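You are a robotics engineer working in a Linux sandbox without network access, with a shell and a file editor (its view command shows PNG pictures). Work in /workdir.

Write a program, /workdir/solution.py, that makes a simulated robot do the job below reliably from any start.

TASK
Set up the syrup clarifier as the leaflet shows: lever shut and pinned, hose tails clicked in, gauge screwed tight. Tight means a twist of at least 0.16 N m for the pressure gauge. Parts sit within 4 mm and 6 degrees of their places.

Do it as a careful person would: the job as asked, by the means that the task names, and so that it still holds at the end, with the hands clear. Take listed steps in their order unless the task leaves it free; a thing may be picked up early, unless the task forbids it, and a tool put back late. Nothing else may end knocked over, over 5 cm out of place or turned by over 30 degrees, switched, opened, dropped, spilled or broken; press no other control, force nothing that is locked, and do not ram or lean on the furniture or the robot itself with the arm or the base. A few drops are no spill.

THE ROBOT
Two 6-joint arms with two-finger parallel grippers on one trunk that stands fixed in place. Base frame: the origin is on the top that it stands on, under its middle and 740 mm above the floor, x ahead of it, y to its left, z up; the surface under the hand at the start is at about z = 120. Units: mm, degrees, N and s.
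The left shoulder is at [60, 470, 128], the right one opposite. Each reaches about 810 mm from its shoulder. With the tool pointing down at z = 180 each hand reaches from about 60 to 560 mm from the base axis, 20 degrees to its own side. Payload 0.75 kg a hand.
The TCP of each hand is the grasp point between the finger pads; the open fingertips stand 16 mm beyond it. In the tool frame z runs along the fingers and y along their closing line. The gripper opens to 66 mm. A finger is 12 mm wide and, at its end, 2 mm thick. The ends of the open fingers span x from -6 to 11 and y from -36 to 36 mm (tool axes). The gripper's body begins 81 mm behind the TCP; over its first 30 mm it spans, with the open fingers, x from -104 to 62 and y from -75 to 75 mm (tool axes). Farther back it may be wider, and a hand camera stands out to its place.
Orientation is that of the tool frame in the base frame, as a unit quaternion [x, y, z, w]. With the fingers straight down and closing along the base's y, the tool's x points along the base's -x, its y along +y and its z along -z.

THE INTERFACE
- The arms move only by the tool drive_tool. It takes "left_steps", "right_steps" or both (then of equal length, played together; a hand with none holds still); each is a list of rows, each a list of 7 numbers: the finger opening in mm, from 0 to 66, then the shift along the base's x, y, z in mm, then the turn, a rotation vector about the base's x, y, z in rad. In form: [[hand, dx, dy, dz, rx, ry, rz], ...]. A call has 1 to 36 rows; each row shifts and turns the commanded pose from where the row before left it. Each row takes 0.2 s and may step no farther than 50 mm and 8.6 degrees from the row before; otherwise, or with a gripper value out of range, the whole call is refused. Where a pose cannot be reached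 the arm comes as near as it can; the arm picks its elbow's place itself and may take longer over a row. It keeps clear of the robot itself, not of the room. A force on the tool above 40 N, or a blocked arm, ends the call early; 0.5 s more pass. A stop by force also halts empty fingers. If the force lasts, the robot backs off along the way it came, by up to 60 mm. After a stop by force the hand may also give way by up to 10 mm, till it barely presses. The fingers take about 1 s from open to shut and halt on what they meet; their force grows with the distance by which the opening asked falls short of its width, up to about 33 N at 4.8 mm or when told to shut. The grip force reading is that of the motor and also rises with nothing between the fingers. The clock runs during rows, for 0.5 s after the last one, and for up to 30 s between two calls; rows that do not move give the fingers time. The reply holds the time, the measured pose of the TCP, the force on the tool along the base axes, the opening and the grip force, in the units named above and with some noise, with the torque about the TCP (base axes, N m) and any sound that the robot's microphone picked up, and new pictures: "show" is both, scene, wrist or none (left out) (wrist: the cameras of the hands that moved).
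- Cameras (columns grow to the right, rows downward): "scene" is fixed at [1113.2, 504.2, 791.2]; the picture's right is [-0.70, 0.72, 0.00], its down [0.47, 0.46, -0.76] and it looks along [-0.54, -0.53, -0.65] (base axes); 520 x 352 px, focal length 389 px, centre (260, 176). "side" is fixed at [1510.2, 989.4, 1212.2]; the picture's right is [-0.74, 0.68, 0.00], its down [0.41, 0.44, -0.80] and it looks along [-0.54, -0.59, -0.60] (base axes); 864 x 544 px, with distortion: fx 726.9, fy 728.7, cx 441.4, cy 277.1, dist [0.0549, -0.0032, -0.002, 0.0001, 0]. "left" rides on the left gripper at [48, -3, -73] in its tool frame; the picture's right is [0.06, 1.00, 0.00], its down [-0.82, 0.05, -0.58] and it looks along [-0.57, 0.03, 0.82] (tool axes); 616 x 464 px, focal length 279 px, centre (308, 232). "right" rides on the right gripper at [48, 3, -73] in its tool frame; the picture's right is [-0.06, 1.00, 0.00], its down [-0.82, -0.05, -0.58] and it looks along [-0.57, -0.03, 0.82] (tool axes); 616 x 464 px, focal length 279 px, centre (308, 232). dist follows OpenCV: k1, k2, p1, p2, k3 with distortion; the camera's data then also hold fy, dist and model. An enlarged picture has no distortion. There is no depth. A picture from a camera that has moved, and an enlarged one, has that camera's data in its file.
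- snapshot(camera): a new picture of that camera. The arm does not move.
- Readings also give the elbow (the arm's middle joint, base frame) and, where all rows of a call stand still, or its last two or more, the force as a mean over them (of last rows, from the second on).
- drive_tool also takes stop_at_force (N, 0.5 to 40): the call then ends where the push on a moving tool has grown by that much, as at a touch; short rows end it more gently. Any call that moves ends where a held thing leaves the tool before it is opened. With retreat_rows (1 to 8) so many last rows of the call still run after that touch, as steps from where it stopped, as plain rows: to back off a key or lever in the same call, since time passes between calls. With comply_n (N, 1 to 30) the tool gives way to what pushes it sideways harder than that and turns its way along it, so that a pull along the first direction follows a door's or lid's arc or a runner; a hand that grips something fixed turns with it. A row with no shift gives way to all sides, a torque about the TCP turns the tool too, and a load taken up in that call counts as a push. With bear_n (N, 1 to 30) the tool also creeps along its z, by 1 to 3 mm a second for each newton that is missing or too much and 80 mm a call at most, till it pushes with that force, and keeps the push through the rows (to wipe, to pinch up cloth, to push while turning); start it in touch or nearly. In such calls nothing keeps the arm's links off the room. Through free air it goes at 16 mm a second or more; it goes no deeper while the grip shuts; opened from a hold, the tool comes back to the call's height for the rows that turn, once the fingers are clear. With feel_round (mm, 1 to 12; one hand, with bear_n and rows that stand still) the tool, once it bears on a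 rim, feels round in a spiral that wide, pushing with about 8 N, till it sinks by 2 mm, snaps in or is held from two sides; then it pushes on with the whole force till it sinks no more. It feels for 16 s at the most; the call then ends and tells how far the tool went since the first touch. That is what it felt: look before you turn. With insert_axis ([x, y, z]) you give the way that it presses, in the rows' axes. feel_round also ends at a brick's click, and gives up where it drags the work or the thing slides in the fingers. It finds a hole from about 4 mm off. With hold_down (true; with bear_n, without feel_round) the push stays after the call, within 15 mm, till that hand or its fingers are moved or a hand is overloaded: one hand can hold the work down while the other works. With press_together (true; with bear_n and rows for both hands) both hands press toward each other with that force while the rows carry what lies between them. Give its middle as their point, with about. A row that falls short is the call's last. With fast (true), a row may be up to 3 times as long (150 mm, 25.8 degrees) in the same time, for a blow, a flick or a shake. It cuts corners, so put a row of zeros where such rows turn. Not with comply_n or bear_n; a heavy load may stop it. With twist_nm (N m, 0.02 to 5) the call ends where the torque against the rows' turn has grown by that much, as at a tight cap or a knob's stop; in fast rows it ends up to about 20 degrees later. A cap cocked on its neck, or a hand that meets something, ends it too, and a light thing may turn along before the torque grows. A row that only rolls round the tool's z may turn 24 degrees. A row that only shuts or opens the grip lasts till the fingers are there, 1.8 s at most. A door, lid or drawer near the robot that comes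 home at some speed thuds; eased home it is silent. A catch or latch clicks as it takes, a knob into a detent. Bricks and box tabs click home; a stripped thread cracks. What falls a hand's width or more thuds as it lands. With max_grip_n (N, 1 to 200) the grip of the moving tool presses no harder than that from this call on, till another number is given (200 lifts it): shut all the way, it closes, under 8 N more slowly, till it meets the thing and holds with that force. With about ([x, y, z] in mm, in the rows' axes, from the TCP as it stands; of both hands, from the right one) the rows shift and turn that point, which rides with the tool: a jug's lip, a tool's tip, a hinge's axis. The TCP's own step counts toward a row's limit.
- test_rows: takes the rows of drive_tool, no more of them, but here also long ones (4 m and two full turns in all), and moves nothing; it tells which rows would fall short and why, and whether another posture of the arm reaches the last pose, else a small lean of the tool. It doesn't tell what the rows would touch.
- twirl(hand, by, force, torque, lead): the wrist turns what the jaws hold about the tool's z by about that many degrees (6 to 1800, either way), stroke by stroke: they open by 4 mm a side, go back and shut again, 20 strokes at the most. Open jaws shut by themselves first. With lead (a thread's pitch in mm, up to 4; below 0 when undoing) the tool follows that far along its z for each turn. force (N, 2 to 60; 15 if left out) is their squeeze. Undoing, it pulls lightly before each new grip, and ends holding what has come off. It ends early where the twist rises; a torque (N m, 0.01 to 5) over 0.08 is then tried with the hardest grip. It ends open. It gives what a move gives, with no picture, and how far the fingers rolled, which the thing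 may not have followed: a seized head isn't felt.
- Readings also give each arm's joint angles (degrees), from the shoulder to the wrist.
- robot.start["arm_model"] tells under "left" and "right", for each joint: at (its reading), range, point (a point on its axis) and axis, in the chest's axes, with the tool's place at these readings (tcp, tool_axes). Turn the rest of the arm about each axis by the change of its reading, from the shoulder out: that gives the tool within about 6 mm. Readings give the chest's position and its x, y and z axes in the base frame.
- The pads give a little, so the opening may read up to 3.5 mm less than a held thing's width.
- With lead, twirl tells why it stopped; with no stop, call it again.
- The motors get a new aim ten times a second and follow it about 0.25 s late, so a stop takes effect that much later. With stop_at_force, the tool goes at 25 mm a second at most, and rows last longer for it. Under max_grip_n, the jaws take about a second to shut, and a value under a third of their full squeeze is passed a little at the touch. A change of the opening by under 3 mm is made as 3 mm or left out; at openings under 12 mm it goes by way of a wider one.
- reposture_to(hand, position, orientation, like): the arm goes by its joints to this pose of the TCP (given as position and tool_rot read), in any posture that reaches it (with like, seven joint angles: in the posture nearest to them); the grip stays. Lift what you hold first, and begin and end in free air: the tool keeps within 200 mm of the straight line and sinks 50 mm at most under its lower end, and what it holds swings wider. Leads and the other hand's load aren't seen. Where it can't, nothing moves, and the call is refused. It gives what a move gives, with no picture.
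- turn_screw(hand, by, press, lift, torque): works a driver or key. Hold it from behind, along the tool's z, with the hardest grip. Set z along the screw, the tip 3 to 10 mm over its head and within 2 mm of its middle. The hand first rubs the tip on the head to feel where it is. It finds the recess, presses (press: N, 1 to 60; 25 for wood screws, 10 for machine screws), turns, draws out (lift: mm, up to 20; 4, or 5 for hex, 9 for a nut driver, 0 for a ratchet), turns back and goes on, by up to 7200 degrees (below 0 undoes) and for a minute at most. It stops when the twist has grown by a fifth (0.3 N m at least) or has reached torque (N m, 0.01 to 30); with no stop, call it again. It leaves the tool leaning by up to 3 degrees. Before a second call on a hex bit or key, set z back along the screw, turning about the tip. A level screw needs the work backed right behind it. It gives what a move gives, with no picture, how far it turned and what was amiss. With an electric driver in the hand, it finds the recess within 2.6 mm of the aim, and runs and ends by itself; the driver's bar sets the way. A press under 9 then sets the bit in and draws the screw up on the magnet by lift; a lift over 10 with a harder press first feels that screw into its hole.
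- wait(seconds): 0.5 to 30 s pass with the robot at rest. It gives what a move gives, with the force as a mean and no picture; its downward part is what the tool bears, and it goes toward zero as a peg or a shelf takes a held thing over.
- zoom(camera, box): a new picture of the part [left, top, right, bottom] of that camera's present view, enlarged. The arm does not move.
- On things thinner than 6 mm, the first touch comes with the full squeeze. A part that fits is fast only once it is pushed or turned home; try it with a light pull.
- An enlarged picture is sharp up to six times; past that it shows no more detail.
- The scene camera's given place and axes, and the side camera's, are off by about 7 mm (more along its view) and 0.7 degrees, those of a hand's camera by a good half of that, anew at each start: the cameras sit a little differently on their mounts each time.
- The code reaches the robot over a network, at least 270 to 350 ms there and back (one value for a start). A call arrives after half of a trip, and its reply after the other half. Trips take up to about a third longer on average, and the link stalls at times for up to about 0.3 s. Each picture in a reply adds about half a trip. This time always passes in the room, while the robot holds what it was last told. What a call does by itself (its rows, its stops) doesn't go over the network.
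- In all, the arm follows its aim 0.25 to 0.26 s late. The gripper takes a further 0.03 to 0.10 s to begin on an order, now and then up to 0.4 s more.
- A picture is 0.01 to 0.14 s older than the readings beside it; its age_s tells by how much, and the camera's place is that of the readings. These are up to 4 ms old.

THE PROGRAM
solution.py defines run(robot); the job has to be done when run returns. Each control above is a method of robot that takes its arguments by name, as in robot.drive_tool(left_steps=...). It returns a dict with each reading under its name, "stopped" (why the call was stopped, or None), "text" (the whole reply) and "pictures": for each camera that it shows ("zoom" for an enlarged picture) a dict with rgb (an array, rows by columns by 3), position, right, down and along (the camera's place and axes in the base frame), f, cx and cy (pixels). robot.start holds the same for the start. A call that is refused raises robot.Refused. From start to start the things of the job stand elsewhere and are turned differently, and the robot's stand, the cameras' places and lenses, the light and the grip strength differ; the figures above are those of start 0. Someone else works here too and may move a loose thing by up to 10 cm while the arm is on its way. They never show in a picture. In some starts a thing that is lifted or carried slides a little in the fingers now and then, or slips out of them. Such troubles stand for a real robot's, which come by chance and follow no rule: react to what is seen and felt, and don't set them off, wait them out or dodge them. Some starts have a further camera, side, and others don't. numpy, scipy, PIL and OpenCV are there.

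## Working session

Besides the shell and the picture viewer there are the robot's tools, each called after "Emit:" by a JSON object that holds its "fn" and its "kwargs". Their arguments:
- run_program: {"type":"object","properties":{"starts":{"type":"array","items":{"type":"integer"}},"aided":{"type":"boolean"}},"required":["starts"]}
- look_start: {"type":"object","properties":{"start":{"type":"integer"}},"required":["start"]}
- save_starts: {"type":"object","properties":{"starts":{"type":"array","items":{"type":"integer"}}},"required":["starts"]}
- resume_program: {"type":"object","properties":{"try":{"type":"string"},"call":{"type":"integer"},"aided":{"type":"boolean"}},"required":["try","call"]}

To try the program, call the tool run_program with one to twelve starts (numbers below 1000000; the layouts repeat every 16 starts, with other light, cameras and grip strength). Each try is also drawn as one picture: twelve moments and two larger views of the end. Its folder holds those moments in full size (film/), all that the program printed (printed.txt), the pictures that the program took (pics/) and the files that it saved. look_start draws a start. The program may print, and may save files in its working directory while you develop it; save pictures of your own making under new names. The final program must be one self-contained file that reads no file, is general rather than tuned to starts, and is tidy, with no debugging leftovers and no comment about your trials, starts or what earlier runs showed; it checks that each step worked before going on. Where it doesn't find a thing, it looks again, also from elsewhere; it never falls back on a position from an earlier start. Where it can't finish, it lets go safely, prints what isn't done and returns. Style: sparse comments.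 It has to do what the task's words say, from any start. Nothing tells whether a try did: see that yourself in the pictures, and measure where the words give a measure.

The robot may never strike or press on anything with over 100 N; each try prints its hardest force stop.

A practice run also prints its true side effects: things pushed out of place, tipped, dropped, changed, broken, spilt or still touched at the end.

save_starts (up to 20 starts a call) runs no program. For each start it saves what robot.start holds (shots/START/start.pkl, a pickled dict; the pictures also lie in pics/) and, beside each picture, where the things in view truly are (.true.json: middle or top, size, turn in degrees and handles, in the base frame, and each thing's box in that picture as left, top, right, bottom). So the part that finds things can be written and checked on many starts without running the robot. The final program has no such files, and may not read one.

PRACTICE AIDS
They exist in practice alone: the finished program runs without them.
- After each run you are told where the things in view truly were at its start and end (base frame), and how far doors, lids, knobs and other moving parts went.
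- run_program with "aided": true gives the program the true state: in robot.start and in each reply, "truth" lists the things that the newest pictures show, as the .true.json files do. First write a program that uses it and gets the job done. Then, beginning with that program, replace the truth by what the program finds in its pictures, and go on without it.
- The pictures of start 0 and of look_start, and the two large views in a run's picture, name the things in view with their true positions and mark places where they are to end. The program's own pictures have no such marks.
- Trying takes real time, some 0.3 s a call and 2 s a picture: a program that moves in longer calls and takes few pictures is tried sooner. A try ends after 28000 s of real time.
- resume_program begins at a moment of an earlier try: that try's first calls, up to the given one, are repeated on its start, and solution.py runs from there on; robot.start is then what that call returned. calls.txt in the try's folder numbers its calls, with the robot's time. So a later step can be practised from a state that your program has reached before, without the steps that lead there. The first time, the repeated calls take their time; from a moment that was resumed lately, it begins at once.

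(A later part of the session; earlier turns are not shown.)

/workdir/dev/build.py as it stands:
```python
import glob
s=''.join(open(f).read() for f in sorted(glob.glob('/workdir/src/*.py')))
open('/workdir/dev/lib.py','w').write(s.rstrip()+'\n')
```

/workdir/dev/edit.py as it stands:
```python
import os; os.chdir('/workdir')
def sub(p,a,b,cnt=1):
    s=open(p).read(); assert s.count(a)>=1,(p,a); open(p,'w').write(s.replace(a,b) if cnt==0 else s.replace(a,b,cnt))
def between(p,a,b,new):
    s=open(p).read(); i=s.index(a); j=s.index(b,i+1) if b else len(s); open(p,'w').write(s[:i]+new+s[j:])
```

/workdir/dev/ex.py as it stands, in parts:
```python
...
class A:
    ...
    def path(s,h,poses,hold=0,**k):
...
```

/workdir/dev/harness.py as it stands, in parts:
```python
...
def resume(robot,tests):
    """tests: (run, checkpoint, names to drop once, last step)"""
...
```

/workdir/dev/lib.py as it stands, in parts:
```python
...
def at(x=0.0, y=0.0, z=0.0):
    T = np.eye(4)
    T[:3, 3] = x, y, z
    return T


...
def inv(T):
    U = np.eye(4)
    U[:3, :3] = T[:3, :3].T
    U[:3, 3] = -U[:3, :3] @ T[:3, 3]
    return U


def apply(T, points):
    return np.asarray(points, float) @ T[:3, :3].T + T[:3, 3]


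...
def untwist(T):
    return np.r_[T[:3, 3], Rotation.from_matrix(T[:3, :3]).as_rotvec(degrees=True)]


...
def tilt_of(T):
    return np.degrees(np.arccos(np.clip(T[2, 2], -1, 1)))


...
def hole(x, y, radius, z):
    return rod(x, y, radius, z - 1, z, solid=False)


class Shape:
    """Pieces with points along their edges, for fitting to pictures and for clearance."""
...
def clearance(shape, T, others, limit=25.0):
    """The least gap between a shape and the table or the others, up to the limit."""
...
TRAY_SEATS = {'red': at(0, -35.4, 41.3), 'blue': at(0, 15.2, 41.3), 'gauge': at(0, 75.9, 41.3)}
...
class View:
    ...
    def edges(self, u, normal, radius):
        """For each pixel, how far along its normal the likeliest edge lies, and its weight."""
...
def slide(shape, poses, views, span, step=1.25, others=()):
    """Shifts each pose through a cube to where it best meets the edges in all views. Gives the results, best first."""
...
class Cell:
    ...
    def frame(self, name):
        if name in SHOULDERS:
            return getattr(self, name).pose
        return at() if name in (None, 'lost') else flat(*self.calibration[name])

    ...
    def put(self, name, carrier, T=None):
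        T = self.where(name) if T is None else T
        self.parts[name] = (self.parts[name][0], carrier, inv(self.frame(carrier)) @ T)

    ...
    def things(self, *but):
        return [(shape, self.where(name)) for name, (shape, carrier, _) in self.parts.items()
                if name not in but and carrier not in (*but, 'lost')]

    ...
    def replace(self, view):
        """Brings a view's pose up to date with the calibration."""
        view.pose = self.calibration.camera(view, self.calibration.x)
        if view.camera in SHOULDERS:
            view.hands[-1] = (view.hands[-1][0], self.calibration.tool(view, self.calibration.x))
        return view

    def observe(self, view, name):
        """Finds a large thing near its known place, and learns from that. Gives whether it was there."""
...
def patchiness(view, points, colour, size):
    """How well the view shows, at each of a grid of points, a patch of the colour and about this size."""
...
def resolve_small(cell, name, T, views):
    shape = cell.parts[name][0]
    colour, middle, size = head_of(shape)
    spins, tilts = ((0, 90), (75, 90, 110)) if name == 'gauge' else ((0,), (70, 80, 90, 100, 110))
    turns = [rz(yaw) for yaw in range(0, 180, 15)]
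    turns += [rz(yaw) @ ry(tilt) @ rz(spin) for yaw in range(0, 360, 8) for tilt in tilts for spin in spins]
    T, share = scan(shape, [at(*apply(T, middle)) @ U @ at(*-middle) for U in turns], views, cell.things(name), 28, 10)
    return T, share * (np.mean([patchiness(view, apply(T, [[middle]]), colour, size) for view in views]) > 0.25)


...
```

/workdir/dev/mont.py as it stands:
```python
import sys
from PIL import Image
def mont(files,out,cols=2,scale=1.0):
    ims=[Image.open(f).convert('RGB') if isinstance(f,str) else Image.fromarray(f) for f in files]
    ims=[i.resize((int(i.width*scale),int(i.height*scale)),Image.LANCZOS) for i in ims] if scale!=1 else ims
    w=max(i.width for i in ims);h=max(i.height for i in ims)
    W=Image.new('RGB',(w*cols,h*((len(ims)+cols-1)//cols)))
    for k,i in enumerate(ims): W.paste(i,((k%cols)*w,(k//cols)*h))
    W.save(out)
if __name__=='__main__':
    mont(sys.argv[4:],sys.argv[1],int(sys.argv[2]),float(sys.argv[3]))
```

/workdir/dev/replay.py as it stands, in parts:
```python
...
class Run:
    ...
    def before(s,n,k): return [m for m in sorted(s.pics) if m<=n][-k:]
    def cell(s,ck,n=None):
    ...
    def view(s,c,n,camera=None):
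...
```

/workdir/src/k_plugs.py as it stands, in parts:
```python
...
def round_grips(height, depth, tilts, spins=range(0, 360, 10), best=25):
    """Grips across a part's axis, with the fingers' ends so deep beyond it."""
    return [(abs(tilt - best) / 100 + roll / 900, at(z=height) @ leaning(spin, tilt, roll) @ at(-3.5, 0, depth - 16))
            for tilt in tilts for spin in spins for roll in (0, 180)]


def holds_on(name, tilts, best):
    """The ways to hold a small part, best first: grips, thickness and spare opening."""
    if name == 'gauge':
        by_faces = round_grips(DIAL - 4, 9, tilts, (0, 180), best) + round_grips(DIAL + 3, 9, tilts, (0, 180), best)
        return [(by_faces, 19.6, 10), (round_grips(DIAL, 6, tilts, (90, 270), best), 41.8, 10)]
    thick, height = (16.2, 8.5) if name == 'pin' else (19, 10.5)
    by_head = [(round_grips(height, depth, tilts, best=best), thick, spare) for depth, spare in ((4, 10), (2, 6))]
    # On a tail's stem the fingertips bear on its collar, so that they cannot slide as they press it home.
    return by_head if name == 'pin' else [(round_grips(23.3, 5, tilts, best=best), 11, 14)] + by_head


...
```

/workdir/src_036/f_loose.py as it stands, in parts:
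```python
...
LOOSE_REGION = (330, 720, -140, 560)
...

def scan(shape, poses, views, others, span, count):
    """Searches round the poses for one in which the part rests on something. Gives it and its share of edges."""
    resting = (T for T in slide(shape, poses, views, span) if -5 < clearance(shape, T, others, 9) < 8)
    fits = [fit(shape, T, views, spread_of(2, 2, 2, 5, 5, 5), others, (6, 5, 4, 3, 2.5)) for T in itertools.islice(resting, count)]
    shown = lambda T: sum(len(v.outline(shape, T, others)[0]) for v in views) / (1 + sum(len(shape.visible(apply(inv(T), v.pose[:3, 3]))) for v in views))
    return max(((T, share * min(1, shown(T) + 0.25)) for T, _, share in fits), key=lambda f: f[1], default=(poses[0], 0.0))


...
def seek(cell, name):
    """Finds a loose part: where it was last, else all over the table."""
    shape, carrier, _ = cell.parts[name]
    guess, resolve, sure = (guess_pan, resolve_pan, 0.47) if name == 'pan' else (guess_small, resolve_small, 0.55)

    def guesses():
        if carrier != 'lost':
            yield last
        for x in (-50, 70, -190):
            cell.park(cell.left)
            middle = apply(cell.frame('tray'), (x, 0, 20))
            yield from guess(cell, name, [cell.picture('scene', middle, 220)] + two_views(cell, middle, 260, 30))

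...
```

```bash
cd /workdir/dev; cat > e1.py <<'EOF'
from edit import *
p='/workdir/src/f_loose.py'
sub(p,'''def scan(shape, poses, views, others, span, count):
    """Searches round the poses for one in which the part rests on something. Gives it and its share of edges."""
    resting = (T for T in slide(shape, poses, views, span) if -5 < clearance(shape, T, others, 9) < 8)
''','''def bulk_of(shape):
    """A part without the shaft that may stand in a hole."""
    return Shape([piece for piece in shape.pieces if piece.low[:, 2].min() >= 0])


def scan(shape, poses, views, others, span, count):
    """Searches round the poses for one in which the part rests on something. Gives it and its share of edges."""
    bulk = bulk_of(shape)
    resting = (T for T in slide(shape, poses, views, span) if -5 < clearance(bulk, T, others, 9) < 8)
''')
sub(p,'''    """Finds a loose part: where it was last, else all over the table."""''','''    """Finds a loose part: where it was last or straight below that, else all over the table."""''')
sub(p,'''        if carrier != 'lost':
            yield last
''','''        if carrier != 'lost':
            yield last
        elif last[0, 3] > LOOSE_REGION[0]:
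            bulk, others = bulk_of(shape), cell.things(name)
            yield next(T for T in (at(z=-z) @ last for z in itertools.count(0, 3)) if clearance(bulk, T, others, 3) < 2)
''')
sub('/workdir/src/k_plugs.py','round_grips(23.3, 5,','round_grips(24, 5,')
EOF
python3 e1.py; cd ..; python3 dev/build.py; cat > solution.py <<'EOF'
import sys; sys.path.insert(0,'/workdir/dev')
from harness import *
def run(robot):
    resume(robot,[('036_start62',5,['pin','blue','gauge'],9),('036_start66',8,['gauge'],9),('036_start68',2,['pan'],3)])
EOF
grep -h "DONE" runs/036_start66/trace.txt runs/036_start62/trace.txt runs/036_start68/trace.txt
```

```text
DONE 0 finding the press, the rack and the tray 50 176.0
DONE 1 clearing the table 90 271.8
DONE 2 bringing the press within reach 145 412.0
DONE 3 sliding the drip pan in 192 517.3
DONE 4 hanging the plates 487 983.0
DONE 5 shutting the lever 563 1127.0
DONE 6 pinning the lever 636 1270.0
DONE 7 clicking the red tail in 680 1349.5
DONE 8 clicking the blue tail in 728 1441.1
DONE 9 setting the gauge in 765 1512.5
DONE 10 screwing the gauge tight 915 1779.8
DONE 0 finding the press, the rack and the tray 49 165.5
DONE 1 clearing the table 86 249.5
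DONE 2 bringing the press within reach 127 350.2
DONE 3 sliding the drip pan in 169 450.2
DONE 4 hanging the plates 456 912.8
DONE 5 shutting the lever 526 1051.8
DONE 6 pinning the lever 572 1139.9
DONE 7 clicking the red tail in 605 1205.7
DONE 8 clicking the blue tail in 643 1286.4
DONE 9 setting the gauge in 678 1361.4
DONE 10 screwing the gauge tight 833 1640.6
DONE 0 finding the press, the rack and the tray 47 161.2
DONE 1 clearing the table 85 246.5
DONE 2 bringing the press within reach 103 289.1
DONE 3 sliding the drip pan in 157 395.6
DONE 4 hanging the plates 445 851.8
DONE 5 shutting the lever 505 973.7
DONE 6 pinning the lever 546 1052.2
DONE 7 clicking the red tail in 582 1123.5
DONE 8 clicking the blue tail in 621 1201.6
DONE 9 setting the gauge in 654 1270.8
DONE 10 screwing the gauge tight 805 1535.2
```

Emit:
{"fn": "resume_program", "kwargs": {"try": "036_start66", "call": 728}}

```text
start 66: the program ran to its end; ended at 2522 s after 325 calls; force stops 0; side effects: none; picture: runs/039_start66/film.png
truly, at the start (base frame, mm): syrup clarifier middle [497.0, 32.0, 71.0], turned -19.0 degrees; filter pad middle [464.0, -169.0, 80.0], turned 98.0 degrees; hollow frame middle [487.0, -335.0, 80.0], turned 98.0 degrees; filter pad middle [468.0, -203.0, 80.0], turned 98.0 degrees; ribbed plate middle [492.0, -368.0, 80.0], turned 98.0 degrees; filter pad middle [473.0, -236.0, 80.0], turned 98.0 degrees; hollow frame middle [482.0, -302.0, 80.0], turned 98.0 degrees; filter pad middle [478.0, -269.0, 80.0], turned 98.0 degrees; end plate middle [496.0, -402.0, 80.0], turned 98.0 degrees; drip pan middle [459.0, 250.0, 31.0], turned -81.0 degrees; lock pin middle [591.0, 286.0, 14.0], turned 81.0 degrees; hose tail middle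 [519.0, 331.0, 53.0], turned 86.0 degrees; hose tail middle [469.0, 334.0, 53.0], turned 86.0 degrees; pressure gauge middle [409.0, 339.0, 65.0], turned 86.0 degrees; clarifier leaflet middle [225.0, -56.0, 133.0], turned 93.0 degrees; clarifier plate rack middle [480.0, -287.0, 48.0], turned 98.0 degrees
truly, at the end (base frame, mm): syrup clarifier middle [439.0, 7.0, 71.0], turned 110.0 degrees; filter pad middle [416.0, 34.0, 91.0], turned 109.0 degrees; hollow frame middle [419.0, 24.0, 91.0], turned 110.0 degrees; filter pad middle [422.0, 14.0, 91.0], turned 110.0 degrees; ribbed plate middle [424.0, 7.0, 91.0], turned 110.0 degrees; filter pad middle [426.0, 1.0, 91.0], turned 110.0 degrees; hollow frame middle [430.0, -9.0, 91.0], turned 110.0 degrees; filter pad middle [433.0, -18.0, 91.0], turned 110.0 degrees; end plate middle [412.0, 42.0, 91.0], turned 108.0 degrees; drip pan middle [444.0, 20.0, 26.0], turned 108.0 degrees; lock pin middle [433.0, 91.0, 136.0], turned 32.0 degrees; hose tail middle [488.0, -19.0, 154.0], turned 129.0 degrees; hose tail middle [394.0, -52.0, 154.0], turned -56.0 degrees; pressure gauge middle [407.0, 339.0, 65.0], turned 85.0 degrees; lamp battery middle [270.0, -720.0, 141.0], turned 94.0 degrees; clarifier plate rack middle [478.0, -288.0, 48.0], turned 97.0 degrees
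truly, parts that move: cam lever turns from 0 (shut) to 120 (open) degrees: 119.5 at the start, 119.5 to 119.5 on the way, 119.5 at the end
While setting the gauge in: the gauge has slipped out of the fingers.
While setting the gauge in: the gauge is not to be found.
While setting the gauge in: the left hand finds no grip on the gauge.
While setting the gauge in: the gauge is not to be found.
While setting the gauge in: the left hand finds no grip on the gauge.
While setting the gauge in: the left hand finds no grip on the gauge.
Not done: setting the gauge in
```

Emit:
{"fn": "resume_program", "kwargs": {"try": "036_start62", "call": 526}}

```text
start 62: the program ran to its end; ended at 1537 s after 232 calls; force stops 0; side effects: none; picture: runs/040_start62/film.png
truly, at the start (base frame, mm): syrup clarifier middle [461.0, -36.0, 71.0], turned 103.0 degrees; filter pad middle [510.0, -227.0, 80.0], turned 90.0 degrees; hollow frame middle [510.0, -394.0, 80.0], turned 90.0 degrees; filter pad middle [510.0, -260.0, 80.0], turned 90.0 degrees; ribbed plate middle [510.0, -428.0, 80.0], turned 90.0 degrees; filter pad middle [510.0, -294.0, 80.0], turned 90.0 degrees; hollow frame middle [510.0, -361.0, 80.0], turned 90.0 degrees; filter pad middle [510.0, -327.0, 80.0], turned 90.0 degrees; end plate middle [510.0, -461.0, 80.0], turned 90.0 degrees; drip pan middle [505.0, 250.0, 31.0], turned 86.0 degrees; lock pin middle [449.0, 199.0, 21.0], turned -105.0 degrees; hose tail middle [545.0, 342.0, 53.0], turned 86.0 degrees; hose tail middle [495.0, 346.0, 53.0], turned 86.0 degrees; pressure gauge middle [435.0, 350.0, 65.0], turned 86.0 degrees; cam lever middle [419.0, 57.0, 103.0], turned to 0.0 degrees (shut 0.0, open 120.0); clarifier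 leaflet middle [186.0, 15.0, 133.0], turned 93.0 degrees
truly, at the end (base frame, mm): syrup clarifier middle [408.0, 2.0, 71.0], turned 109.0 degrees; filter pad middle [386.0, 30.0, 91.0], turned 108.0 degrees; hollow frame middle [390.0, 20.0, 91.0], turned 108.0 degrees; filter pad middle [392.0, 10.0, 91.0], turned 108.0 degrees; ribbed plate middle [393.0, 3.0, 91.0], turned 109.0 degrees; filter pad middle [397.0, -3.0, 91.0], turned 109.0 degrees; hollow frame middle [401.0, -13.0, 91.0], turned 109.0 degrees; filter pad middle [403.0, -22.0, 91.0], turned 109.0 degrees; end plate middle [382.0, 38.0, 91.0], turned 108.0 degrees; drip pan middle [412.0, 17.0, 26.0], turned 109.0 degrees; lock pin middle [406.0, 85.0, 136.0], turned -72.0 degrees; hose tail middle [457.0, -24.0, 154.0], turned 113.0 degrees; hose tail middle [362.0, -56.0, 154.0], turned 136.0 degrees; pressure gauge middle [426.0, -90.0, 166.0], turned -131.0 degrees; clarifier plate rack middle [508.0, -345.0, 48.0], turned 90.0 degrees; lamp battery middle [270.0, -770.0, 141.0], turned 94.0 degrees
truly, parts that move: cam lever turns from 0 (shut) to 120 (open) degrees: 0 at the start, 0 to 120 on the way, 120 at the end
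While pinning the lever: the pin has slipped out of the fingers.
While clicking the blue tail in: the blue has slipped out of the fingers.
While setting the gauge in: the gauge has slipped out of the fingers.
```

Emit:
{"fn": "resume_program", "kwargs": {"try": "036_start68", "call": 103}}

```text
start 68: the program ran to its end; ended at 471 s after 81 calls; force stops 0; side effects: none; picture: runs/041_start68/film.png
truly, at the start (base frame, mm): syrup clarifier middle [513.0, -52.0, 71.0], turned 94.0 degrees; filter pad middle [539.0, -233.0, 80.0], turned 96.0 degrees; hollow frame middle [556.0, -399.0, 80.0], turned 96.0 degrees; filter pad middle [542.0, -266.0, 80.0], turned 96.0 degrees; ribbed plate middle [559.0, -433.0, 80.0], turned 96.0 degrees; filter pad middle [546.0, -299.0, 80.0], turned 96.0 degrees; hollow frame middle [553.0, -366.0, 80.0], turned 96.0 degrees; filter pad middle [549.0, -333.0, 80.0], turned 96.0 degrees; end plate middle [563.0, -466.0, 80.0], turned 96.0 degrees; drip pan middle [506.0, 162.0, 31.0], turned -123.0 degrees; lock pin middle [637.0, 345.0, 21.0], turned -139.0 degrees; hose tail middle [595.0, 295.0, 53.0], turned 90.0 degrees; hose tail middle [545.0, 295.0, 53.0], turned 90.0 degrees; pressure gauge middle [485.0, 295.0, 65.0], turned 90.0 degrees; lamp battery middle [320.0, -770.0, 141.0], turned 94.0 degrees; lamp battery middle [320.0, -850.0, 141.0], turned 97.0 degrees
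truly, at the end (base frame, mm): syrup clarifier middle [470.0, -12.0, 71.0], turned 109.0 degrees; filter pad middle [539.0, -233.0, 80.0], turned 96.0 degrees; hollow frame middle [556.0, -399.0, 80.0], turned 96.0 degrees; filter pad middle [542.0, -266.0, 80.0], turned 96.0 degrees; ribbed plate middle [559.0, -433.0, 80.0], turned 96.0 degrees; filter pad middle [546.0, -299.0, 80.0], turned 96.0 degrees; hollow frame middle [553.0, -366.0, 80.0], turned 96.0 degrees; filter pad middle [549.0, -333.0, 80.0], turned 96.0 degrees; end plate middle [563.0, -466.0, 80.0], turned 96.0 degrees; drip pan middle [475.0, 2.0, 26.0], turned 107.0 degrees; lock pin middle [637.0, 345.0, 21.0], turned -139.0 degrees; hose tail middle [595.0, 295.0, 53.0], turned 90.0 degrees; hose tail middle [545.0, 295.0, 53.0], turned 90.0 degrees; pressure gauge middle [485.0, 295.0, 65.0], turned 90.0 degrees; lamp battery middle [320.0, -770.0, 141.0], turned 94.0 degrees; clarifier plate rack middle [551.0, -351.0, 48.0], turned 96.0 degrees
truly, parts that move: cam lever turns from 0 (shut) to 120 (open) degrees: 0 at the start, 0 to 0 on the way, 0 at the end
While sliding the drip pan in: the pan has slipped out of the fingers.
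```

```bash
cd /workdir; grep -v "travel" runs/039_start66/trace.txt | cut -c1-200 | head -40; echo; grep -v "travel\|feel\|  seat \|refit" runs/040_start62/trace.txt | cut -c1-200 | head -90; ls runs/039_start66/*.png | head
```

```text
plan gauge 0.68 tilts 60.0 60.0 grip [ 4.31 -0.   43.73] [-0.87  0.   -0.5 ] to [461.13 -85.22 139.  ]
plan gauge 0.68 tilts 60.0 60.0 grip [ 4.31 -0.   43.73] [-0.87  0.   -0.5 ] to [461.13 -85.22 139.  ]
observe tray left True 6.46 0.88 [ 2.14 -0.14  0.25  0.04  0.08  0.16]
observe tray left True 6.52 0.88 [ 0.29 -0.02  0.27  0.03  0.07  0.02]
refit gauge 0.86 [-0.2  -0.01  0.2  -0.08 -0.02  0.04]
take gauge 19.1 19.6 [ 0.7   2.03 -0.15 -0.13  0.07 -0.  ]
PRACTICE DROP gauge
TROUBLE setting the gauge in Trouble('the gauge has slipped out of the fingers') 743 
observe press scene True 7.13 0.73 [-0.54  0.59 -0.52 -0.37  0.03  0.42]
observe rack scene True 7.46 0.58 [-2.14  5.51 -0.3   0.19  0.14 -0.14]
observe tray scene True 7.61 0.76 [-0.75  1.22 -1.77 -0.28 -0.13 -0.71]
observe tray left False 2.68 0.73 [-2.07 -0.6  -0.73  0.13  0.07  0.6 ]
observe tray left False 1.89 0.85 [-1.03 -0.36 -0.69  0.19 -0.06  0.27]
seek gauge 0.0 [416.15 338.76  64.5 ] 85.48 0.63
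   blob 0.56 [687.5 457.5  19. ]
   blob 0.54 [712.5 470.    8. ]
   blob 0.48 [670. 430.  31.]
seek gauge 0.0 [724.15 470.19  26.36] 170.14 113.8
observe tray left False 1.69 0.0 [0. 0. 0. 0. 0. 0.]
observe tray left True 1.69 0.0 [0. 0. 0. 0. 0. 0.]
observe tray left False 2.62 0.0 [0. 0. 0. 0. 0. 0.]
observe tray left True 2.62 0.0 [0. 0. 0. 0. 0. 0.]
seek gauge 0.0 [715.11 452.51  30.56] 1.03 3.74
seek gauge 0.0 [710.69 429.92  24.28] 104.69 108.44
   blob 0.6 [690. 525.  19.]
   blob 0.55 [672.5 547.5  31. ]
   blob 0.55 [712.5 542.5   8. ]
   anchored [1.57 2.41 4.65]
seek gauge 0.0 [728.38 538.63  20.98] 10.06 74.06
seek gauge 0.0 [688.31 544.42  22.73] -44.9 108.89
observe tray left False 1.59 0.0 [0. 0. 0. 0. 0. 0.]
observe tray left True 1.59 0.0 [0. 0. 0. 0. 0. 0.]
observe tray left False 2.36 0.0 [0. 0. 0. 0. 0. 0.]
observe tray left True 2.36 0.0 [0. 0. 0. 0. 0. 0.]
seek gauge 0.0 [728.03 550.27  25.09] 174.82 90.56
   blob 0.51 [715.  202.5   8. ]
   blob 0.44 [ 707.5 -140.    31. ]
   blob 0.42 [715. -60.  19.]
observe tray left False 2.53 0.35 [-0.    0.01 -0.    0.    0.   -0.  ]
observe tray left True 2.53 0.0 [ 1.08  1.26 -0.07  0.02 -0.02 -0.27]

seek pin 0.67 [542.83 527.57   7.23] 106.09 90.29
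plan pin 0.55 tilts 40.29 50.0 grip [-6.94  0.   18.89] [ 0.77  0.   -0.64] to [406.97  82.96 139.  ]
take pin 14.3 16.2 [ 0.7   4.67 -0.92 -0.74  0.33  0.22]
PRACTICE DROP pin
TROUBLE pinning the lever Trouble('the pin has slipped out of the fingers') 544 
observe press scene True 7.07 0.76 [ 0.75  0.64 -0.47 -0.08 -0.09 -0.09]
observe rack scene True 7.44 0.64 [ 0.88  0.07  1.4  -0.12 -0.02 -0.41]
observe tray scene True 7.29 0.84 [-0.12  1.07 -2.5  -0.18 -0.11 -0.22]
seek pin 0.22 [570.16 558.01   7.01] 77.13 90.32
   blob 0.68 [562.5 555.    8. ]
   blob 0.52 [550. 395.   8.]
   blob 0.49 [520. 395.   8.]
seek pin 0.79 [579.46 565.28   7.26] 58.13 91.36
plan pin 0.6 tilts 31.36 60.0 grip [-8.64  0.   17.53] [ 0.87  0.   -0.5 ] to [406.43  83.56 139.  ]
take pin 14.6 16.2 [ 0.22  2.36 -0.53 -0.1   0.13  0.01]
observe press right False 4.1 0.73 [-1.77 -0.13 -0.89 -0.08  0.48 -0.36]
  tip [ 0.7  -1.54  9.56] 0.58
  tip [0.27 2.   3.64] 1.31
  in [ -0.11  -0.79 -19.99] 0.47
  push 4 [ 0.15  1.11 -0.85  0.35 -0.09  0.12] [-2.7  2.1  5.8] []
  push 8 [ 0.11  1.14 -0.93  0.07 -0.17  0.43] [ 1.9  2.4 11.2] []
seated pin [ 0.69  0.61 -0.09  0.31  0.02 -0.68] []
DONE 6 pinning the lever 594 1191.7
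CHECKPOINT 6 call 594 t 1191.7
plan red 0.38 tilts 50.0 50.0 grip [ 6.18 -0.   33.75] [-0.77  0.   -0.64] to [458.1  -28.49 141.8 ]
plan red 0.38 tilts 50.0 50.0 grip [ 6.18 -0.   33.75] [-0.77  0.   -0.64] to [458.1  -28.49 141.8 ]
observe tray left True 7.26 0.85 [-0.8   1.44 -1.33 -0.04 -0.    0.37]
observe tray left True 6.98 0.85 [-0.1   0.07 -1.16 -0.04 -0.01  0.01]
take red 8.8 11 [ 0.36  1.05  0.38 -0.23  0.03 -0.02]
observe press right False 3.85 0.71 [ 0.87  0.67 -0.32  0.13  0.1   0.19]
  tip [-0.79  2.32 10.77] 0.28
  tip [-1.16  2.01  6.45] 1.09
  in [ 0.05 -0.16 -7.73] 1.42
  push 6 [-0.18 -0.4   0.43 -0.19  0.35 -0.08] [-1.7  1.3 10.9] []
   call 627 SAYS heard: snap
  push 11 [ 0.06 -0.05 -0.32 -0.71  0.23 -0.74] [ 5.1 -5.2 15.1] ['snap']
seated red [-0.12 -0.12 -0.23  0.14  0.73 -0.76] ['snap']
DONE 7 clicking the red tail in 632 1263.3
CHECKPOINT 7 call 632 t 1263.3
plan blue 0.15 tilts 40.0 40.0 grip [-4.39  0.   34.68] [ 0.64  0.   -0.77] to [361.63 -58.77 141.8 ]
plan blue 0.15 tilts 40.0 40.0 grip [-4.39  0.   34.68] [ 0.64  0.   -0.77] to [361.63 -58.77 141.8 ]
observe tray left True 6.86 0.86 [ 0.53 -0.77 -0.41 -0.02 -0.32  0.15]
take blue 8.8 11 [-0.12  0.33 -0.63  0.16  0.07 -0.06]
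PRACTICE DROP blue
TROUBLE clicking the blue tail in Trouble('the blue has slipped out of the fingers') 646 
observe press scene True 7.02 0.75 [ 0.42 -0.45 -0.13 -0.12 -0.14  0.01]
observe rack scene True 7.41 0.69 [-3.38  0.15  0.1  -0.1   0.2   0.18]
observe tray scene True 7.34 0.81 [ 0.45  1.26 -1.79 -0.19 -0.14 -0.31]
observe tray left False 2.94 0.76 [-0.82 -0.26 -1.4   0.   -0.06  0.24]
observe tray left False 2.12 0.87 [-0.28  0.1  -0.67  0.16 -0.01  0.19]
seek blue 0.89 [498.16 344.2   52.53] 134.95 0.19
plan blue 0.15 tilts 40.0 40.0 grip [ 1.5  -4.12 34.68] [-0.22  0.6  -0.77] to [361.94 -58.65 141.8 ]
take blue 8.8 11 [-0.9  -0.19  0.34  0.28 -0.28 -0.04]
observe press right False 3.42 0.72 [-0.23 -0.54 -0.97  0.09  0.08 -0.1 ]
  tip [ 2.8   0.83 11.3 ] 0.49
  tip [0.75 0.3  2.69] 1.01
  in [-0.3  -0.67 -8.61] 2.98
  push 6 [-0.25 -1.06  0.48 -0.    0.41 -0.22] [ 2.6 -5.8  5.2] []
  push 11 [-0.15 -1.07  0.48 -0.    0.41 -0.22] [ 2.3 -4.6  5.5] []
  push 16 [-0.05 -1.09  0.48 -0.    0.41 -0.22] [ 3.5 -4.6 11.6] []
  push 20 [-0.12 -0.77  0.29  0.18  0.45 -0.3 ] [ 1.7 -2.8 17.6] []
   call 690 SAYS heard: snap
  push 24 [-0.46 -0.61 -0.59  0.17  0.6  -0.25] [ 1.4 -3.  18.1] ['snap']
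seated blue [-0.13  0.01 -0.03  0.21  0.58 -0.07] ['snap']
DONE 8 clicking the blue tail in 695 1394.4
CHECKPOINT 8 call 695 t 1394.4
plan gauge 0.59 tilts 50.0 50.0 grip [-3.11  0.   37.38] [ 0.77  0.   -0.64] to [426.48 -92.67 139.  ]
plan gauge 0.59 tilts 50.0 50.0 grip [-3.11  0.   37.38] [ 0.77  0.   -0.64] to [426.48 -92.67 139.  ]
observe tray left True 6.45 0.94 [-1.57 -0.34  0.76 -0.02  0.04  0.4 ]
take gauge 19.0 19.6 [-0.35  0.04  0.39  0.26 -0.1  -0.05]
PRACTICE DROP gauge
TROUBLE setting the gauge in Trouble('the gauge has slipped out of the fingers') 708 
observe press scene True 7.01 0.75 [ 0.25  0.41  0.14  0.01 -0.17  0.12]
observe rack scene True 7.4 0.66 [ 4.12 -0.58  1.06 -0.06 -0.07 -0.16]
observe tray scene True 7.56 0.82 [ 1.68  2.24 -1.61 -0.18 -0.13 -0.47]
observe tray left False 2.44 0.73 [-0.66 -0.46 -1.15  0.06 -0.1   0.16]
observe tray left False 1.86 0.89 [-0.1  -0.58 -0.86  0.14 -0.07  0.18]
seek gauge 0.0 [414.94 352.92  57.27] -6.88 73.11
   blob 0.78 [447.5 220.   31. ]
   blob 0.65 [455.  192.5   8. ]
seek gauge 0.67 [461.03 226.09  20.73] 153.43 88.94
plan gauge 0.79 tilts 29.05 60.0 grip [ 0.    6.91 42.23] [-0.   -0.87 -0.5 ] to [426.26 -92.9  139.  ]
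take gauge 40.8 41.8 [ 0.96 -3.6  -4.7   1.01 -0.01  0.02]
observe press right False 3.64 0.71 [-0.08 -0.03 -0.51  0.13  0.08 -0.19]
  tip [-4.08  2.59  9.97] 3.98
  tip [0.03 0.47 3.92] 0.69
  in [-0.16  0.05 -4.31] 0.16
  push 3 [-0.22 -0.03  3.68 -0.35 -0.03  0.31] [-3.   4.1 10.7] []
  push 6 [-0.11  0.07  3.66 -0.2  -0.14  0.26] [ 1.3 -3.7 13.7] []
seated gauge [-0.19  0.2   3.59 -0.12 -0.19 -1.04] []
runs/039_start66/film.png
runs/039_start66/seekgauge1000.png
runs/039_start66/seekgauge1010.png
runs/039_start66/seekgauge1014.png
runs/039_start66/seekgauge1024.png
runs/039_start66/seekgauge1028.png
runs/039_start66/seekgauge1032.png
runs/039_start66/seekgauge1042.png
runs/039_start66/seekgauge1046.png
runs/039_start66/seekgauge1050.png
```

```bash
cd /workdir; ls runs/039_start66/ | grep seekgauge7; ls runs/040_start62/ | grep seek; python3 dev/mont.py pics/a.png 2 1 runs/039_start66/seekgauge75[0-3].png runs/040_start62/seekgauge7*.png
```

```text
seekgauge754.png
seekgauge764.png
seekgauge768.png
seekgauge772.png
seekgauge783.png
seekgauge787.png
seekgauge791.png
seekblue657.png
seekgauge719.png
seekpin530.png
seekpin555.pngTraceback (most recent call last):
  File "/workdir/dev/mont.py", line 11, in <module>
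    mont(sys.argv[4:],sys.argv[1],int(sys.argv[2]),float(sys.argv[3]))
    ~~~~^^^^^^^^^^^^^^^^^^^^^^^^^^^^^^^^^^^^^^^^^^^^^^^^^^^^^^^^^^^^^^
  File "/workdir/dev/mont.py", line 4, in mont
    ims=[Image.open(f).convert('RGB') if isinstance(f,str) else Image.fromarray(f) for f in files]
         ~~~~~~~~~~^^^
    fp = builtins.open(filename, "rb")
FileNotFoundError: [Errno 2] No such file or directory: 'runs/039_start66/seekgauge75[0-3].png'
```

View /workdir/pics/a.png

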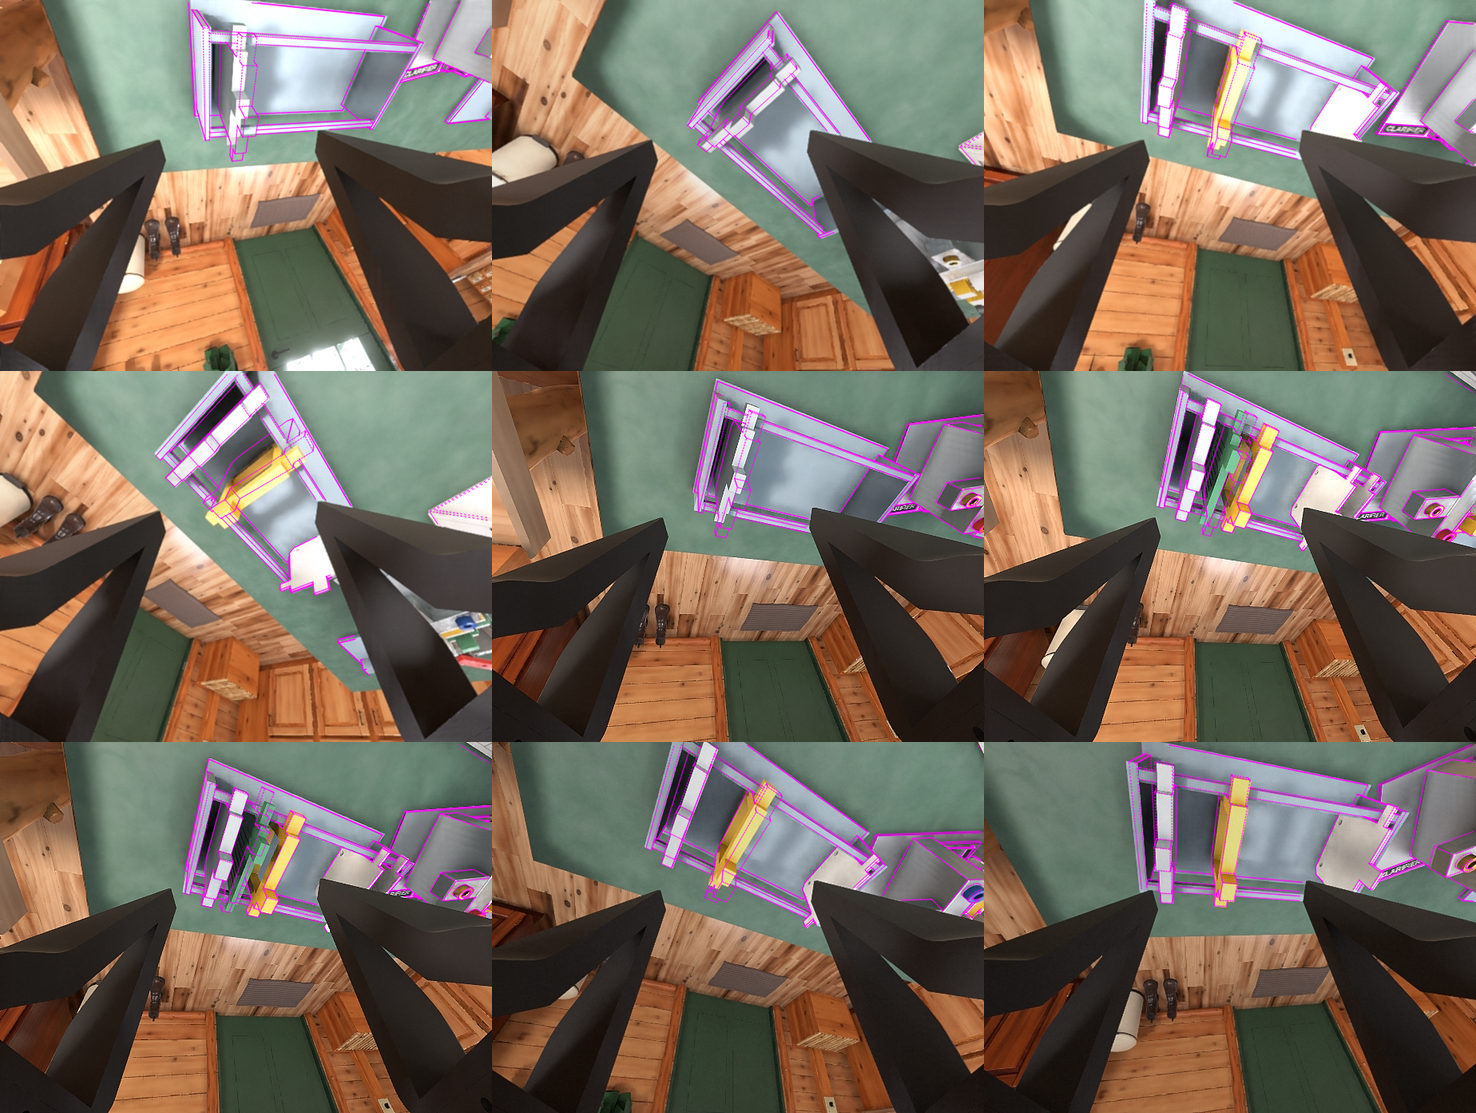

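```bash
cd /workdir; python3 dev/mont.py pics/b.png 2 1 runs/039_start66/seekgauge754.png runs/040_start62/seekgauge719.png; ls runs/039_start66/pics | grep -E "^0*(1[0-9]|2[0-9])_" | head -20; cat dev/replay.py; sed -n 1,40p src/c_vision.py
```

```text
from truth import *
import io
from PIL import Image
class Run:
    def __init__(s,name):
        s.d=f'/workdir/runs/{name}'; s.log=pickle.load(open(s.d+'/log.pkl','rb'))
        files=[f for f in sorted(glob.glob(s.d+'/pics/*.png'),key=lambda f:int(os.path.basename(f).split('_')[0])) if '/000_' not in f]
        ns=[int(l.split()[0]) for l in open(s.d+'/calls.txt') if l.split()[-1] in('snapshot','zoom')]
        s.pics={n:[(os.path.basename(f)[:-4].split('_')[1],f)] for n,f in zip(ns[-len(files):],files)}
    def before(s,n,k): return [m for m in sorted(s.pics) if m<=n][-k:]
    def cell(s,ck,n=None):
        c,k,start=pickle.load(open(f'{s.d}/ck_{ck}.pkl','rb'))
        class R: pass
        R.start=start; R.n=k; R.Refused=KeyError; c.robot=R
        for key,(sh,ca,T) in c.parts.items():
            new={'press':PRESS,'rack':RACK,'tray':TRAY,'lever':LEVER,'gauge':GAUGE,'leaflet':LEAFLET,'pin':PIN,'pan':PAN,**TAILS}.get(key) or PLATES[key.split()[0]]
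            c.parts[key]=(new,ca,T)
        if n: s.at(c,n)
        return c
    def at(s,c,n):
        e=[e for e in s.log if e['n']<=n][-1]; c.readings.update(e['r']); c.robot.n=n
        for h in SHOULDERS:
            a=getattr(c,h); a.aim=e[h]['aim']; a.opening=a.width
    def view(s,c,n,camera=None):
        s.at(c,n); k,f=s.pics[n][0]; j=json.load(open(f[:-4]+'.json'))
        pic=dict(j); pic['rgb']=np.array(Image.open(f).convert('RGB'))
        if k=='zoom':
            k=min(('scene','left','right'),key=lambda h: norm(np.array(j['position'])-(c.scene.given[:3,3] if h=='scene' else read_pose(c.readings,h)[:3,3])))
        v=View(k,pic); arm=getattr(c,k) if k in SHOULDERS else None
        v.pose=c.calibration.camera(v,c.calibration.x)
        v.hands=[(c.hand(a.width),a.pose) for a in (c.left,c.right) if a is not arm]
        if arm: v.hands.append((Shape(c.hand(arm.width).pieces[5:],20),c.calibration.tool(v,c.calibration.x)))
        v.n=n
        return v
# ---------------------------------------------------------------- pictures


class View:
    """A picture with the pose of its camera."""

    def __init__(self, camera, picture):
        self.camera, self.rgb = camera, np.asarray(picture['rgb'])
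        self.image = cv2.GaussianBlur(self.rgb.astype(np.float32), (0, 0), 0.7)
        self.image *= np.clip(120 / self.image.mean(), 0.8, 2.0)
        self.f, self.centre = picture['f'], np.array([picture['cx'], picture['cy']]) - 0.5
        self.size = np.array(self.rgb.shape[1::-1])
        self.given = at(*picture['position'])
        axes = np.stack([picture['right'], picture['down'], picture['along']], 1)
        self.given[:3, :3] = Rotation.from_matrix(axes).as_matrix()
        self.pose, self.hands = self.given, []

    def project(self, points):
        X = apply(inv(self.pose), points)
        return X[..., :2] / np.maximum(X[..., 2:], 1) * self.f + self.centre

    def shows(self, points, others=()):
        u = self.project(points)
        ok = ((u > 3) & (u < self.size - 4)).all(1)
        for shape, T, margin in [(*o, 0.8) for o in self.hands] + [(*o, -0.4) for o in others]:
            if ok.any():
                U = inv(T)
                ok[ok] = ~shape.hides(apply(U, self.pose[:3, 3]), apply(U, points[ok]), margin)
        return ok

    def outline(self, shape, T, others=()):
        """The shape's edge points that this view shows, with their pixels and normals."""
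        i = shape.visible(apply(inv(T), self.pose[:3, 3]))
        i = i[self.shows(apply(T, shape.points[i]), others)]
        points = apply(T, shape.points[i])
        u = self.project(points)
        t = self.project(apply(T, shape.points[i] + 0.1 * shape.along[i])) - u
        ok = norm(t) * norm(points - self.pose[:3, 3]) / self.f > 0.02
        t = t[ok] / norm(t[ok])[:, None]
        return i[ok], u[ok], np.c_[-t[:, 1], t[:, 0]]
```

View /workdir/pics/b.png

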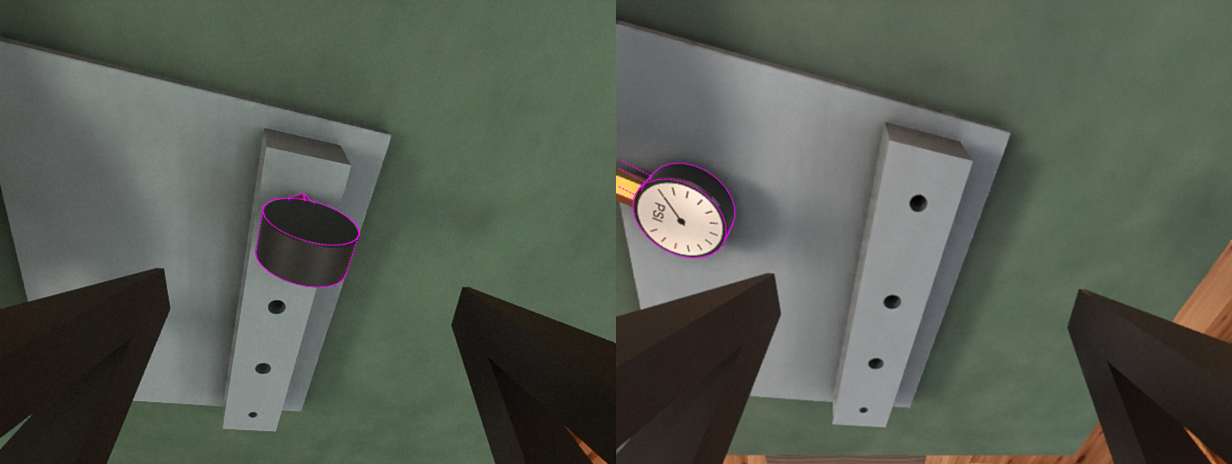

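```bash
cd /workdir/dev; cat > e1.py <<'EOF'
from edit import *
p='/workdir/src/f_loose.py'
sub(p,'''    return T, share * (np.mean([patchiness(view, apply(T, [[middle]]), colour, size) for view in views]) > 0.25)
''','''    coloured = np.mean([patchiness(view, apply(T, [[middle]]), colour, size) for view in views]) > 0.25
    # An upright gauge hides its yellow stem under its dial.
    return T, share * (coloured or (name == 'gauge' and tilt_of(T) < 10 and share > 0.65))
''')
EOF
python3 e1.py; cd ..; python3 dev/build.py; cd dev; cat > t62.py <<'EOF'
from replay import *
import lib
r=Run('039_start66'); r0=Run('036_start66')
c=r0.cell('8')
print(sorted(r.pics)[:12])
ns=r.before(754,2)
vs=[r.view(c,n) for n in ns]
c.put('gauge','lost')
for v in vs: c.observe(v,'tray')
vs=[c.replace(v) for v in vs]
T=c.frame('tray')@TRAY_SEATS['gauge']@at(z=9)
U,s=resolve_small(c,'gauge',T,vs); print(s,untwist(inv(T)@U))
EOF
python3 t62.py; cat ../runs/041_start68/trace.txt | grep -v "travel\|refit\|observe" | cut -c1-160
```

```text
[728, 732, 748, 749, 750, 752, 754, 756, 758, 760, 762, 764]
observe tray left False 2.29 0.73 [-0.26 -0.07 -0.76  0.12  0.09  0.05]
observe tray left False 1.77 0.85 [-0.29 -0.12 -0.68  0.19 -0.06  0.05]
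0.7122905027932961 [ 0.67  0.1  -9.43  0.26 -0.74 -0.05]
in reach [  3.4  -10.32  -2.92]
  tabs [0.8252427184466019, 0.27848101265822783] [0.6443484521238301, 0.5975344452501813]
seek pan 0.64 [416.76 388.43  21.24] 121.44 0.74
plan pan 1.1 tilts 64.32 65.0 grip [  7.25 -76.7   30.38] [-0.91  0.   -0.42] to [533.72  15.15   6.5 ]
take pan 5.1 2.6 [ 1.02 -0.61 -0.01  0.04  0.12 -1.02]
PRACTICE DROP pan
TROUBLE sliding the drip pan in Trouble('the pan has slipped out of the fingers') 121 
in reach [ 3.84 -9.9  -2.89]
  tabs [0.8298969072164949, 0.2971014492753623] [0.5539772727272727, 0.5188612099644128]
seek pan 0.55 [415.18 388.14  19.83] 120.8 1.09
plan pan 1.12 tilts 64.2 65.0 grip [  7.25 -76.7   30.38] [-0.91  0.   -0.42] to [534.15  15.6    6.5 ]
take pan 2.2 2.6 [-0.94  0.41  0.62  0.14 -0.19  0.24]
   lay 4.8 [ 1.08 -1.25 -4.92 -0.31 -0.29  0.18] [ 7.4 -2.7 -4.9]
   lay 1.37 [-0.36 -1.16 -1.49 -0.5  -0.26 -0.  ] [-7.7  4.   0.9]
   lay 1.34 [-0.3  -0.78 -1.56 -0.35  0.17 -0.07] [ 8.4 -4.5 -5.5]
   lay 3.89 [-0.02 -1.72  4.2   0.71  0.3   0.53] [-3.1  3.7  5.8]
pan at [  4.86 -57.35   1.11  -0.34  -0.     0.83]
push [ 10.93 -94.09  30.18] [-0.75 -0.13 -0.64] 1.09 0 -24.0
pushed [ -0.29 -19.71  -4.23]
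pan at [ -0.96 -17.77   0.05  -0.23   0.16  -2.51]
push [  -2.12 -111.51   46.69] [-0.85  0.15 -0.5 ] 1.3 66 0.0
pushed [ 0.67  1.08 -2.64]
pan at [-0.18  1.7   0.68  0.84  0.34 -3.11]
DONE 3 sliding the drip pan in 181 462.0
CHECKPOINT 3 call 181 t 462.0
```

```bash
cd /workdir; sed -i 's/tilt_of(T) < 10 and share > 0.65/tilt_of(T) < 10 and share > 0.6/' src/f_loose.py; python3 dev/build.py; cat dev/final.py
```

```text
"""Builds the self-contained solution from src, without the development aids."""
import ast, glob, sys, re
s=''.join(open(f).read() for f in sorted(glob.glob('/workdir/src/*.py')) if 'z_trace' not in f)
lines=s.split('\n'); drop=set()
def dev(n):
    if isinstance(n,ast.Expr) and isinstance(n.value,ast.Call):
        f=n.value.func
        return (isinstance(f,ast.Name) and f.id in('trace','shot')) or (isinstance(f,ast.Subscript) and getattr(f.value,'id','')=='CHECKPOINT')
    if isinstance(n,(ast.For,ast.If)) and not n.orelse: return all(dev(b) for b in n.body)
    return False
for n in ast.walk(ast.parse(s)):
    if isinstance(n,ast.stmt) and dev(n): drop|=set(range(n.lineno-1,n.end_lineno))
out='\n'.join(l for i,l in enumerate(lines) if i not in drop and not l.endswith('# dev')).rstrip()+'\n'
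out=out.replace('def work(cell, first=0):','def work(cell):').replace('list(enumerate(STEPS))[first:]','enumerate(STEPS)')
ast.parse(out)
assert not re.search(r'\b(trace|shot|CHECKPOINT|truth)\b|robot\.n\b|__import__',out), re.findall(r'.*\b(?:trace|shot|CHECKPOINT|truth)\b.*',out)
open(sys.argv[1] if len(sys.argv)>1 else '/workdir/solution.py','w').write(out); print(len(out.split('\n')),'lines')
```

Emit:
{"fn": "resume_program", "kwargs": {"try": "036_start66", "call": 728}}

```text
start 66: the program ran to its end; ended at 1585 s after 69 calls; force stops 0; side effects: none; picture: runs/042_start66/film.png
truly, at the start (base frame, mm): syrup clarifier middle [497.0, 32.0, 71.0], turned -19.0 degrees; filter pad middle [464.0, -169.0, 80.0], turned 98.0 degrees; hollow frame middle [487.0, -335.0, 80.0], turned 98.0 degrees; filter pad middle [468.0, -203.0, 80.0], turned 98.0 degrees; ribbed plate middle [492.0, -368.0, 80.0], turned 98.0 degrees; filter pad middle [473.0, -236.0, 80.0], turned 98.0 degrees; hollow frame middle [482.0, -302.0, 80.0], turned 98.0 degrees; filter pad middle [478.0, -269.0, 80.0], turned 98.0 degrees; end plate middle [496.0, -402.0, 80.0], turned 98.0 degrees; drip pan middle [459.0, 250.0, 31.0], turned -81.0 degrees; lock pin middle [591.0, 286.0, 14.0], turned 81.0 degrees; hose tail middle [519.0, 331.0, 53.0], turned 86.0 degrees; hose tail middle [469.0, 334.0, 53.0], turned 86.0 degrees; pressure gauge middle [409.0, 339.0, 65.0], turned 86.0 degrees; clarifier leaflet middle [225.0, -56.0, 133.0], turned 93.0 degrees; clarifier plate rack middle [480.0, -287.0, 48.0], turned 98.0 degrees
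truly, at the end (base frame, mm): syrup clarifier middle [439.0, 7.0, 71.0], turned 110.0 degrees; filter pad middle [416.0, 34.0, 91.0], turned 109.0 degrees; hollow frame middle [419.0, 23.0, 91.0], turned 110.0 degrees; filter pad middle [422.0, 14.0, 91.0], turned 110.0 degrees; ribbed plate middle [424.0, 7.0, 91.0], turned 110.0 degrees; filter pad middle [426.0, 0.0, 91.0], turned 110.0 degrees; hollow frame middle [430.0, -9.0, 91.0], turned 110.0 degrees; filter pad middle [433.0, -18.0, 91.0], turned 110.0 degrees; end plate middle [411.0, 42.0, 91.0], turned 109.0 degrees; drip pan middle [443.0, 20.0, 26.0], turned 109.0 degrees; lock pin middle [433.0, 90.0, 136.0], turned 32.0 degrees; hose tail middle [488.0, -19.0, 154.0], turned 129.0 degrees; hose tail middle [394.0, -53.0, 154.0], turned -50.0 degrees; pressure gauge middle [458.0, -85.0, 166.0], turned 111.0 degrees; lamp battery middle [270.0, -720.0, 141.0], turned 94.0 degrees; clarifier plate rack middle [478.0, -288.0, 48.0], turned 97.0 degrees
truly, parts that move: cam lever turns from 0 (shut) to 120 (open) degrees: 0 at the start, 0 to 120 on the way, 119.5 at the end
While setting the gauge in: the gauge has slipped out of the fingers.
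```

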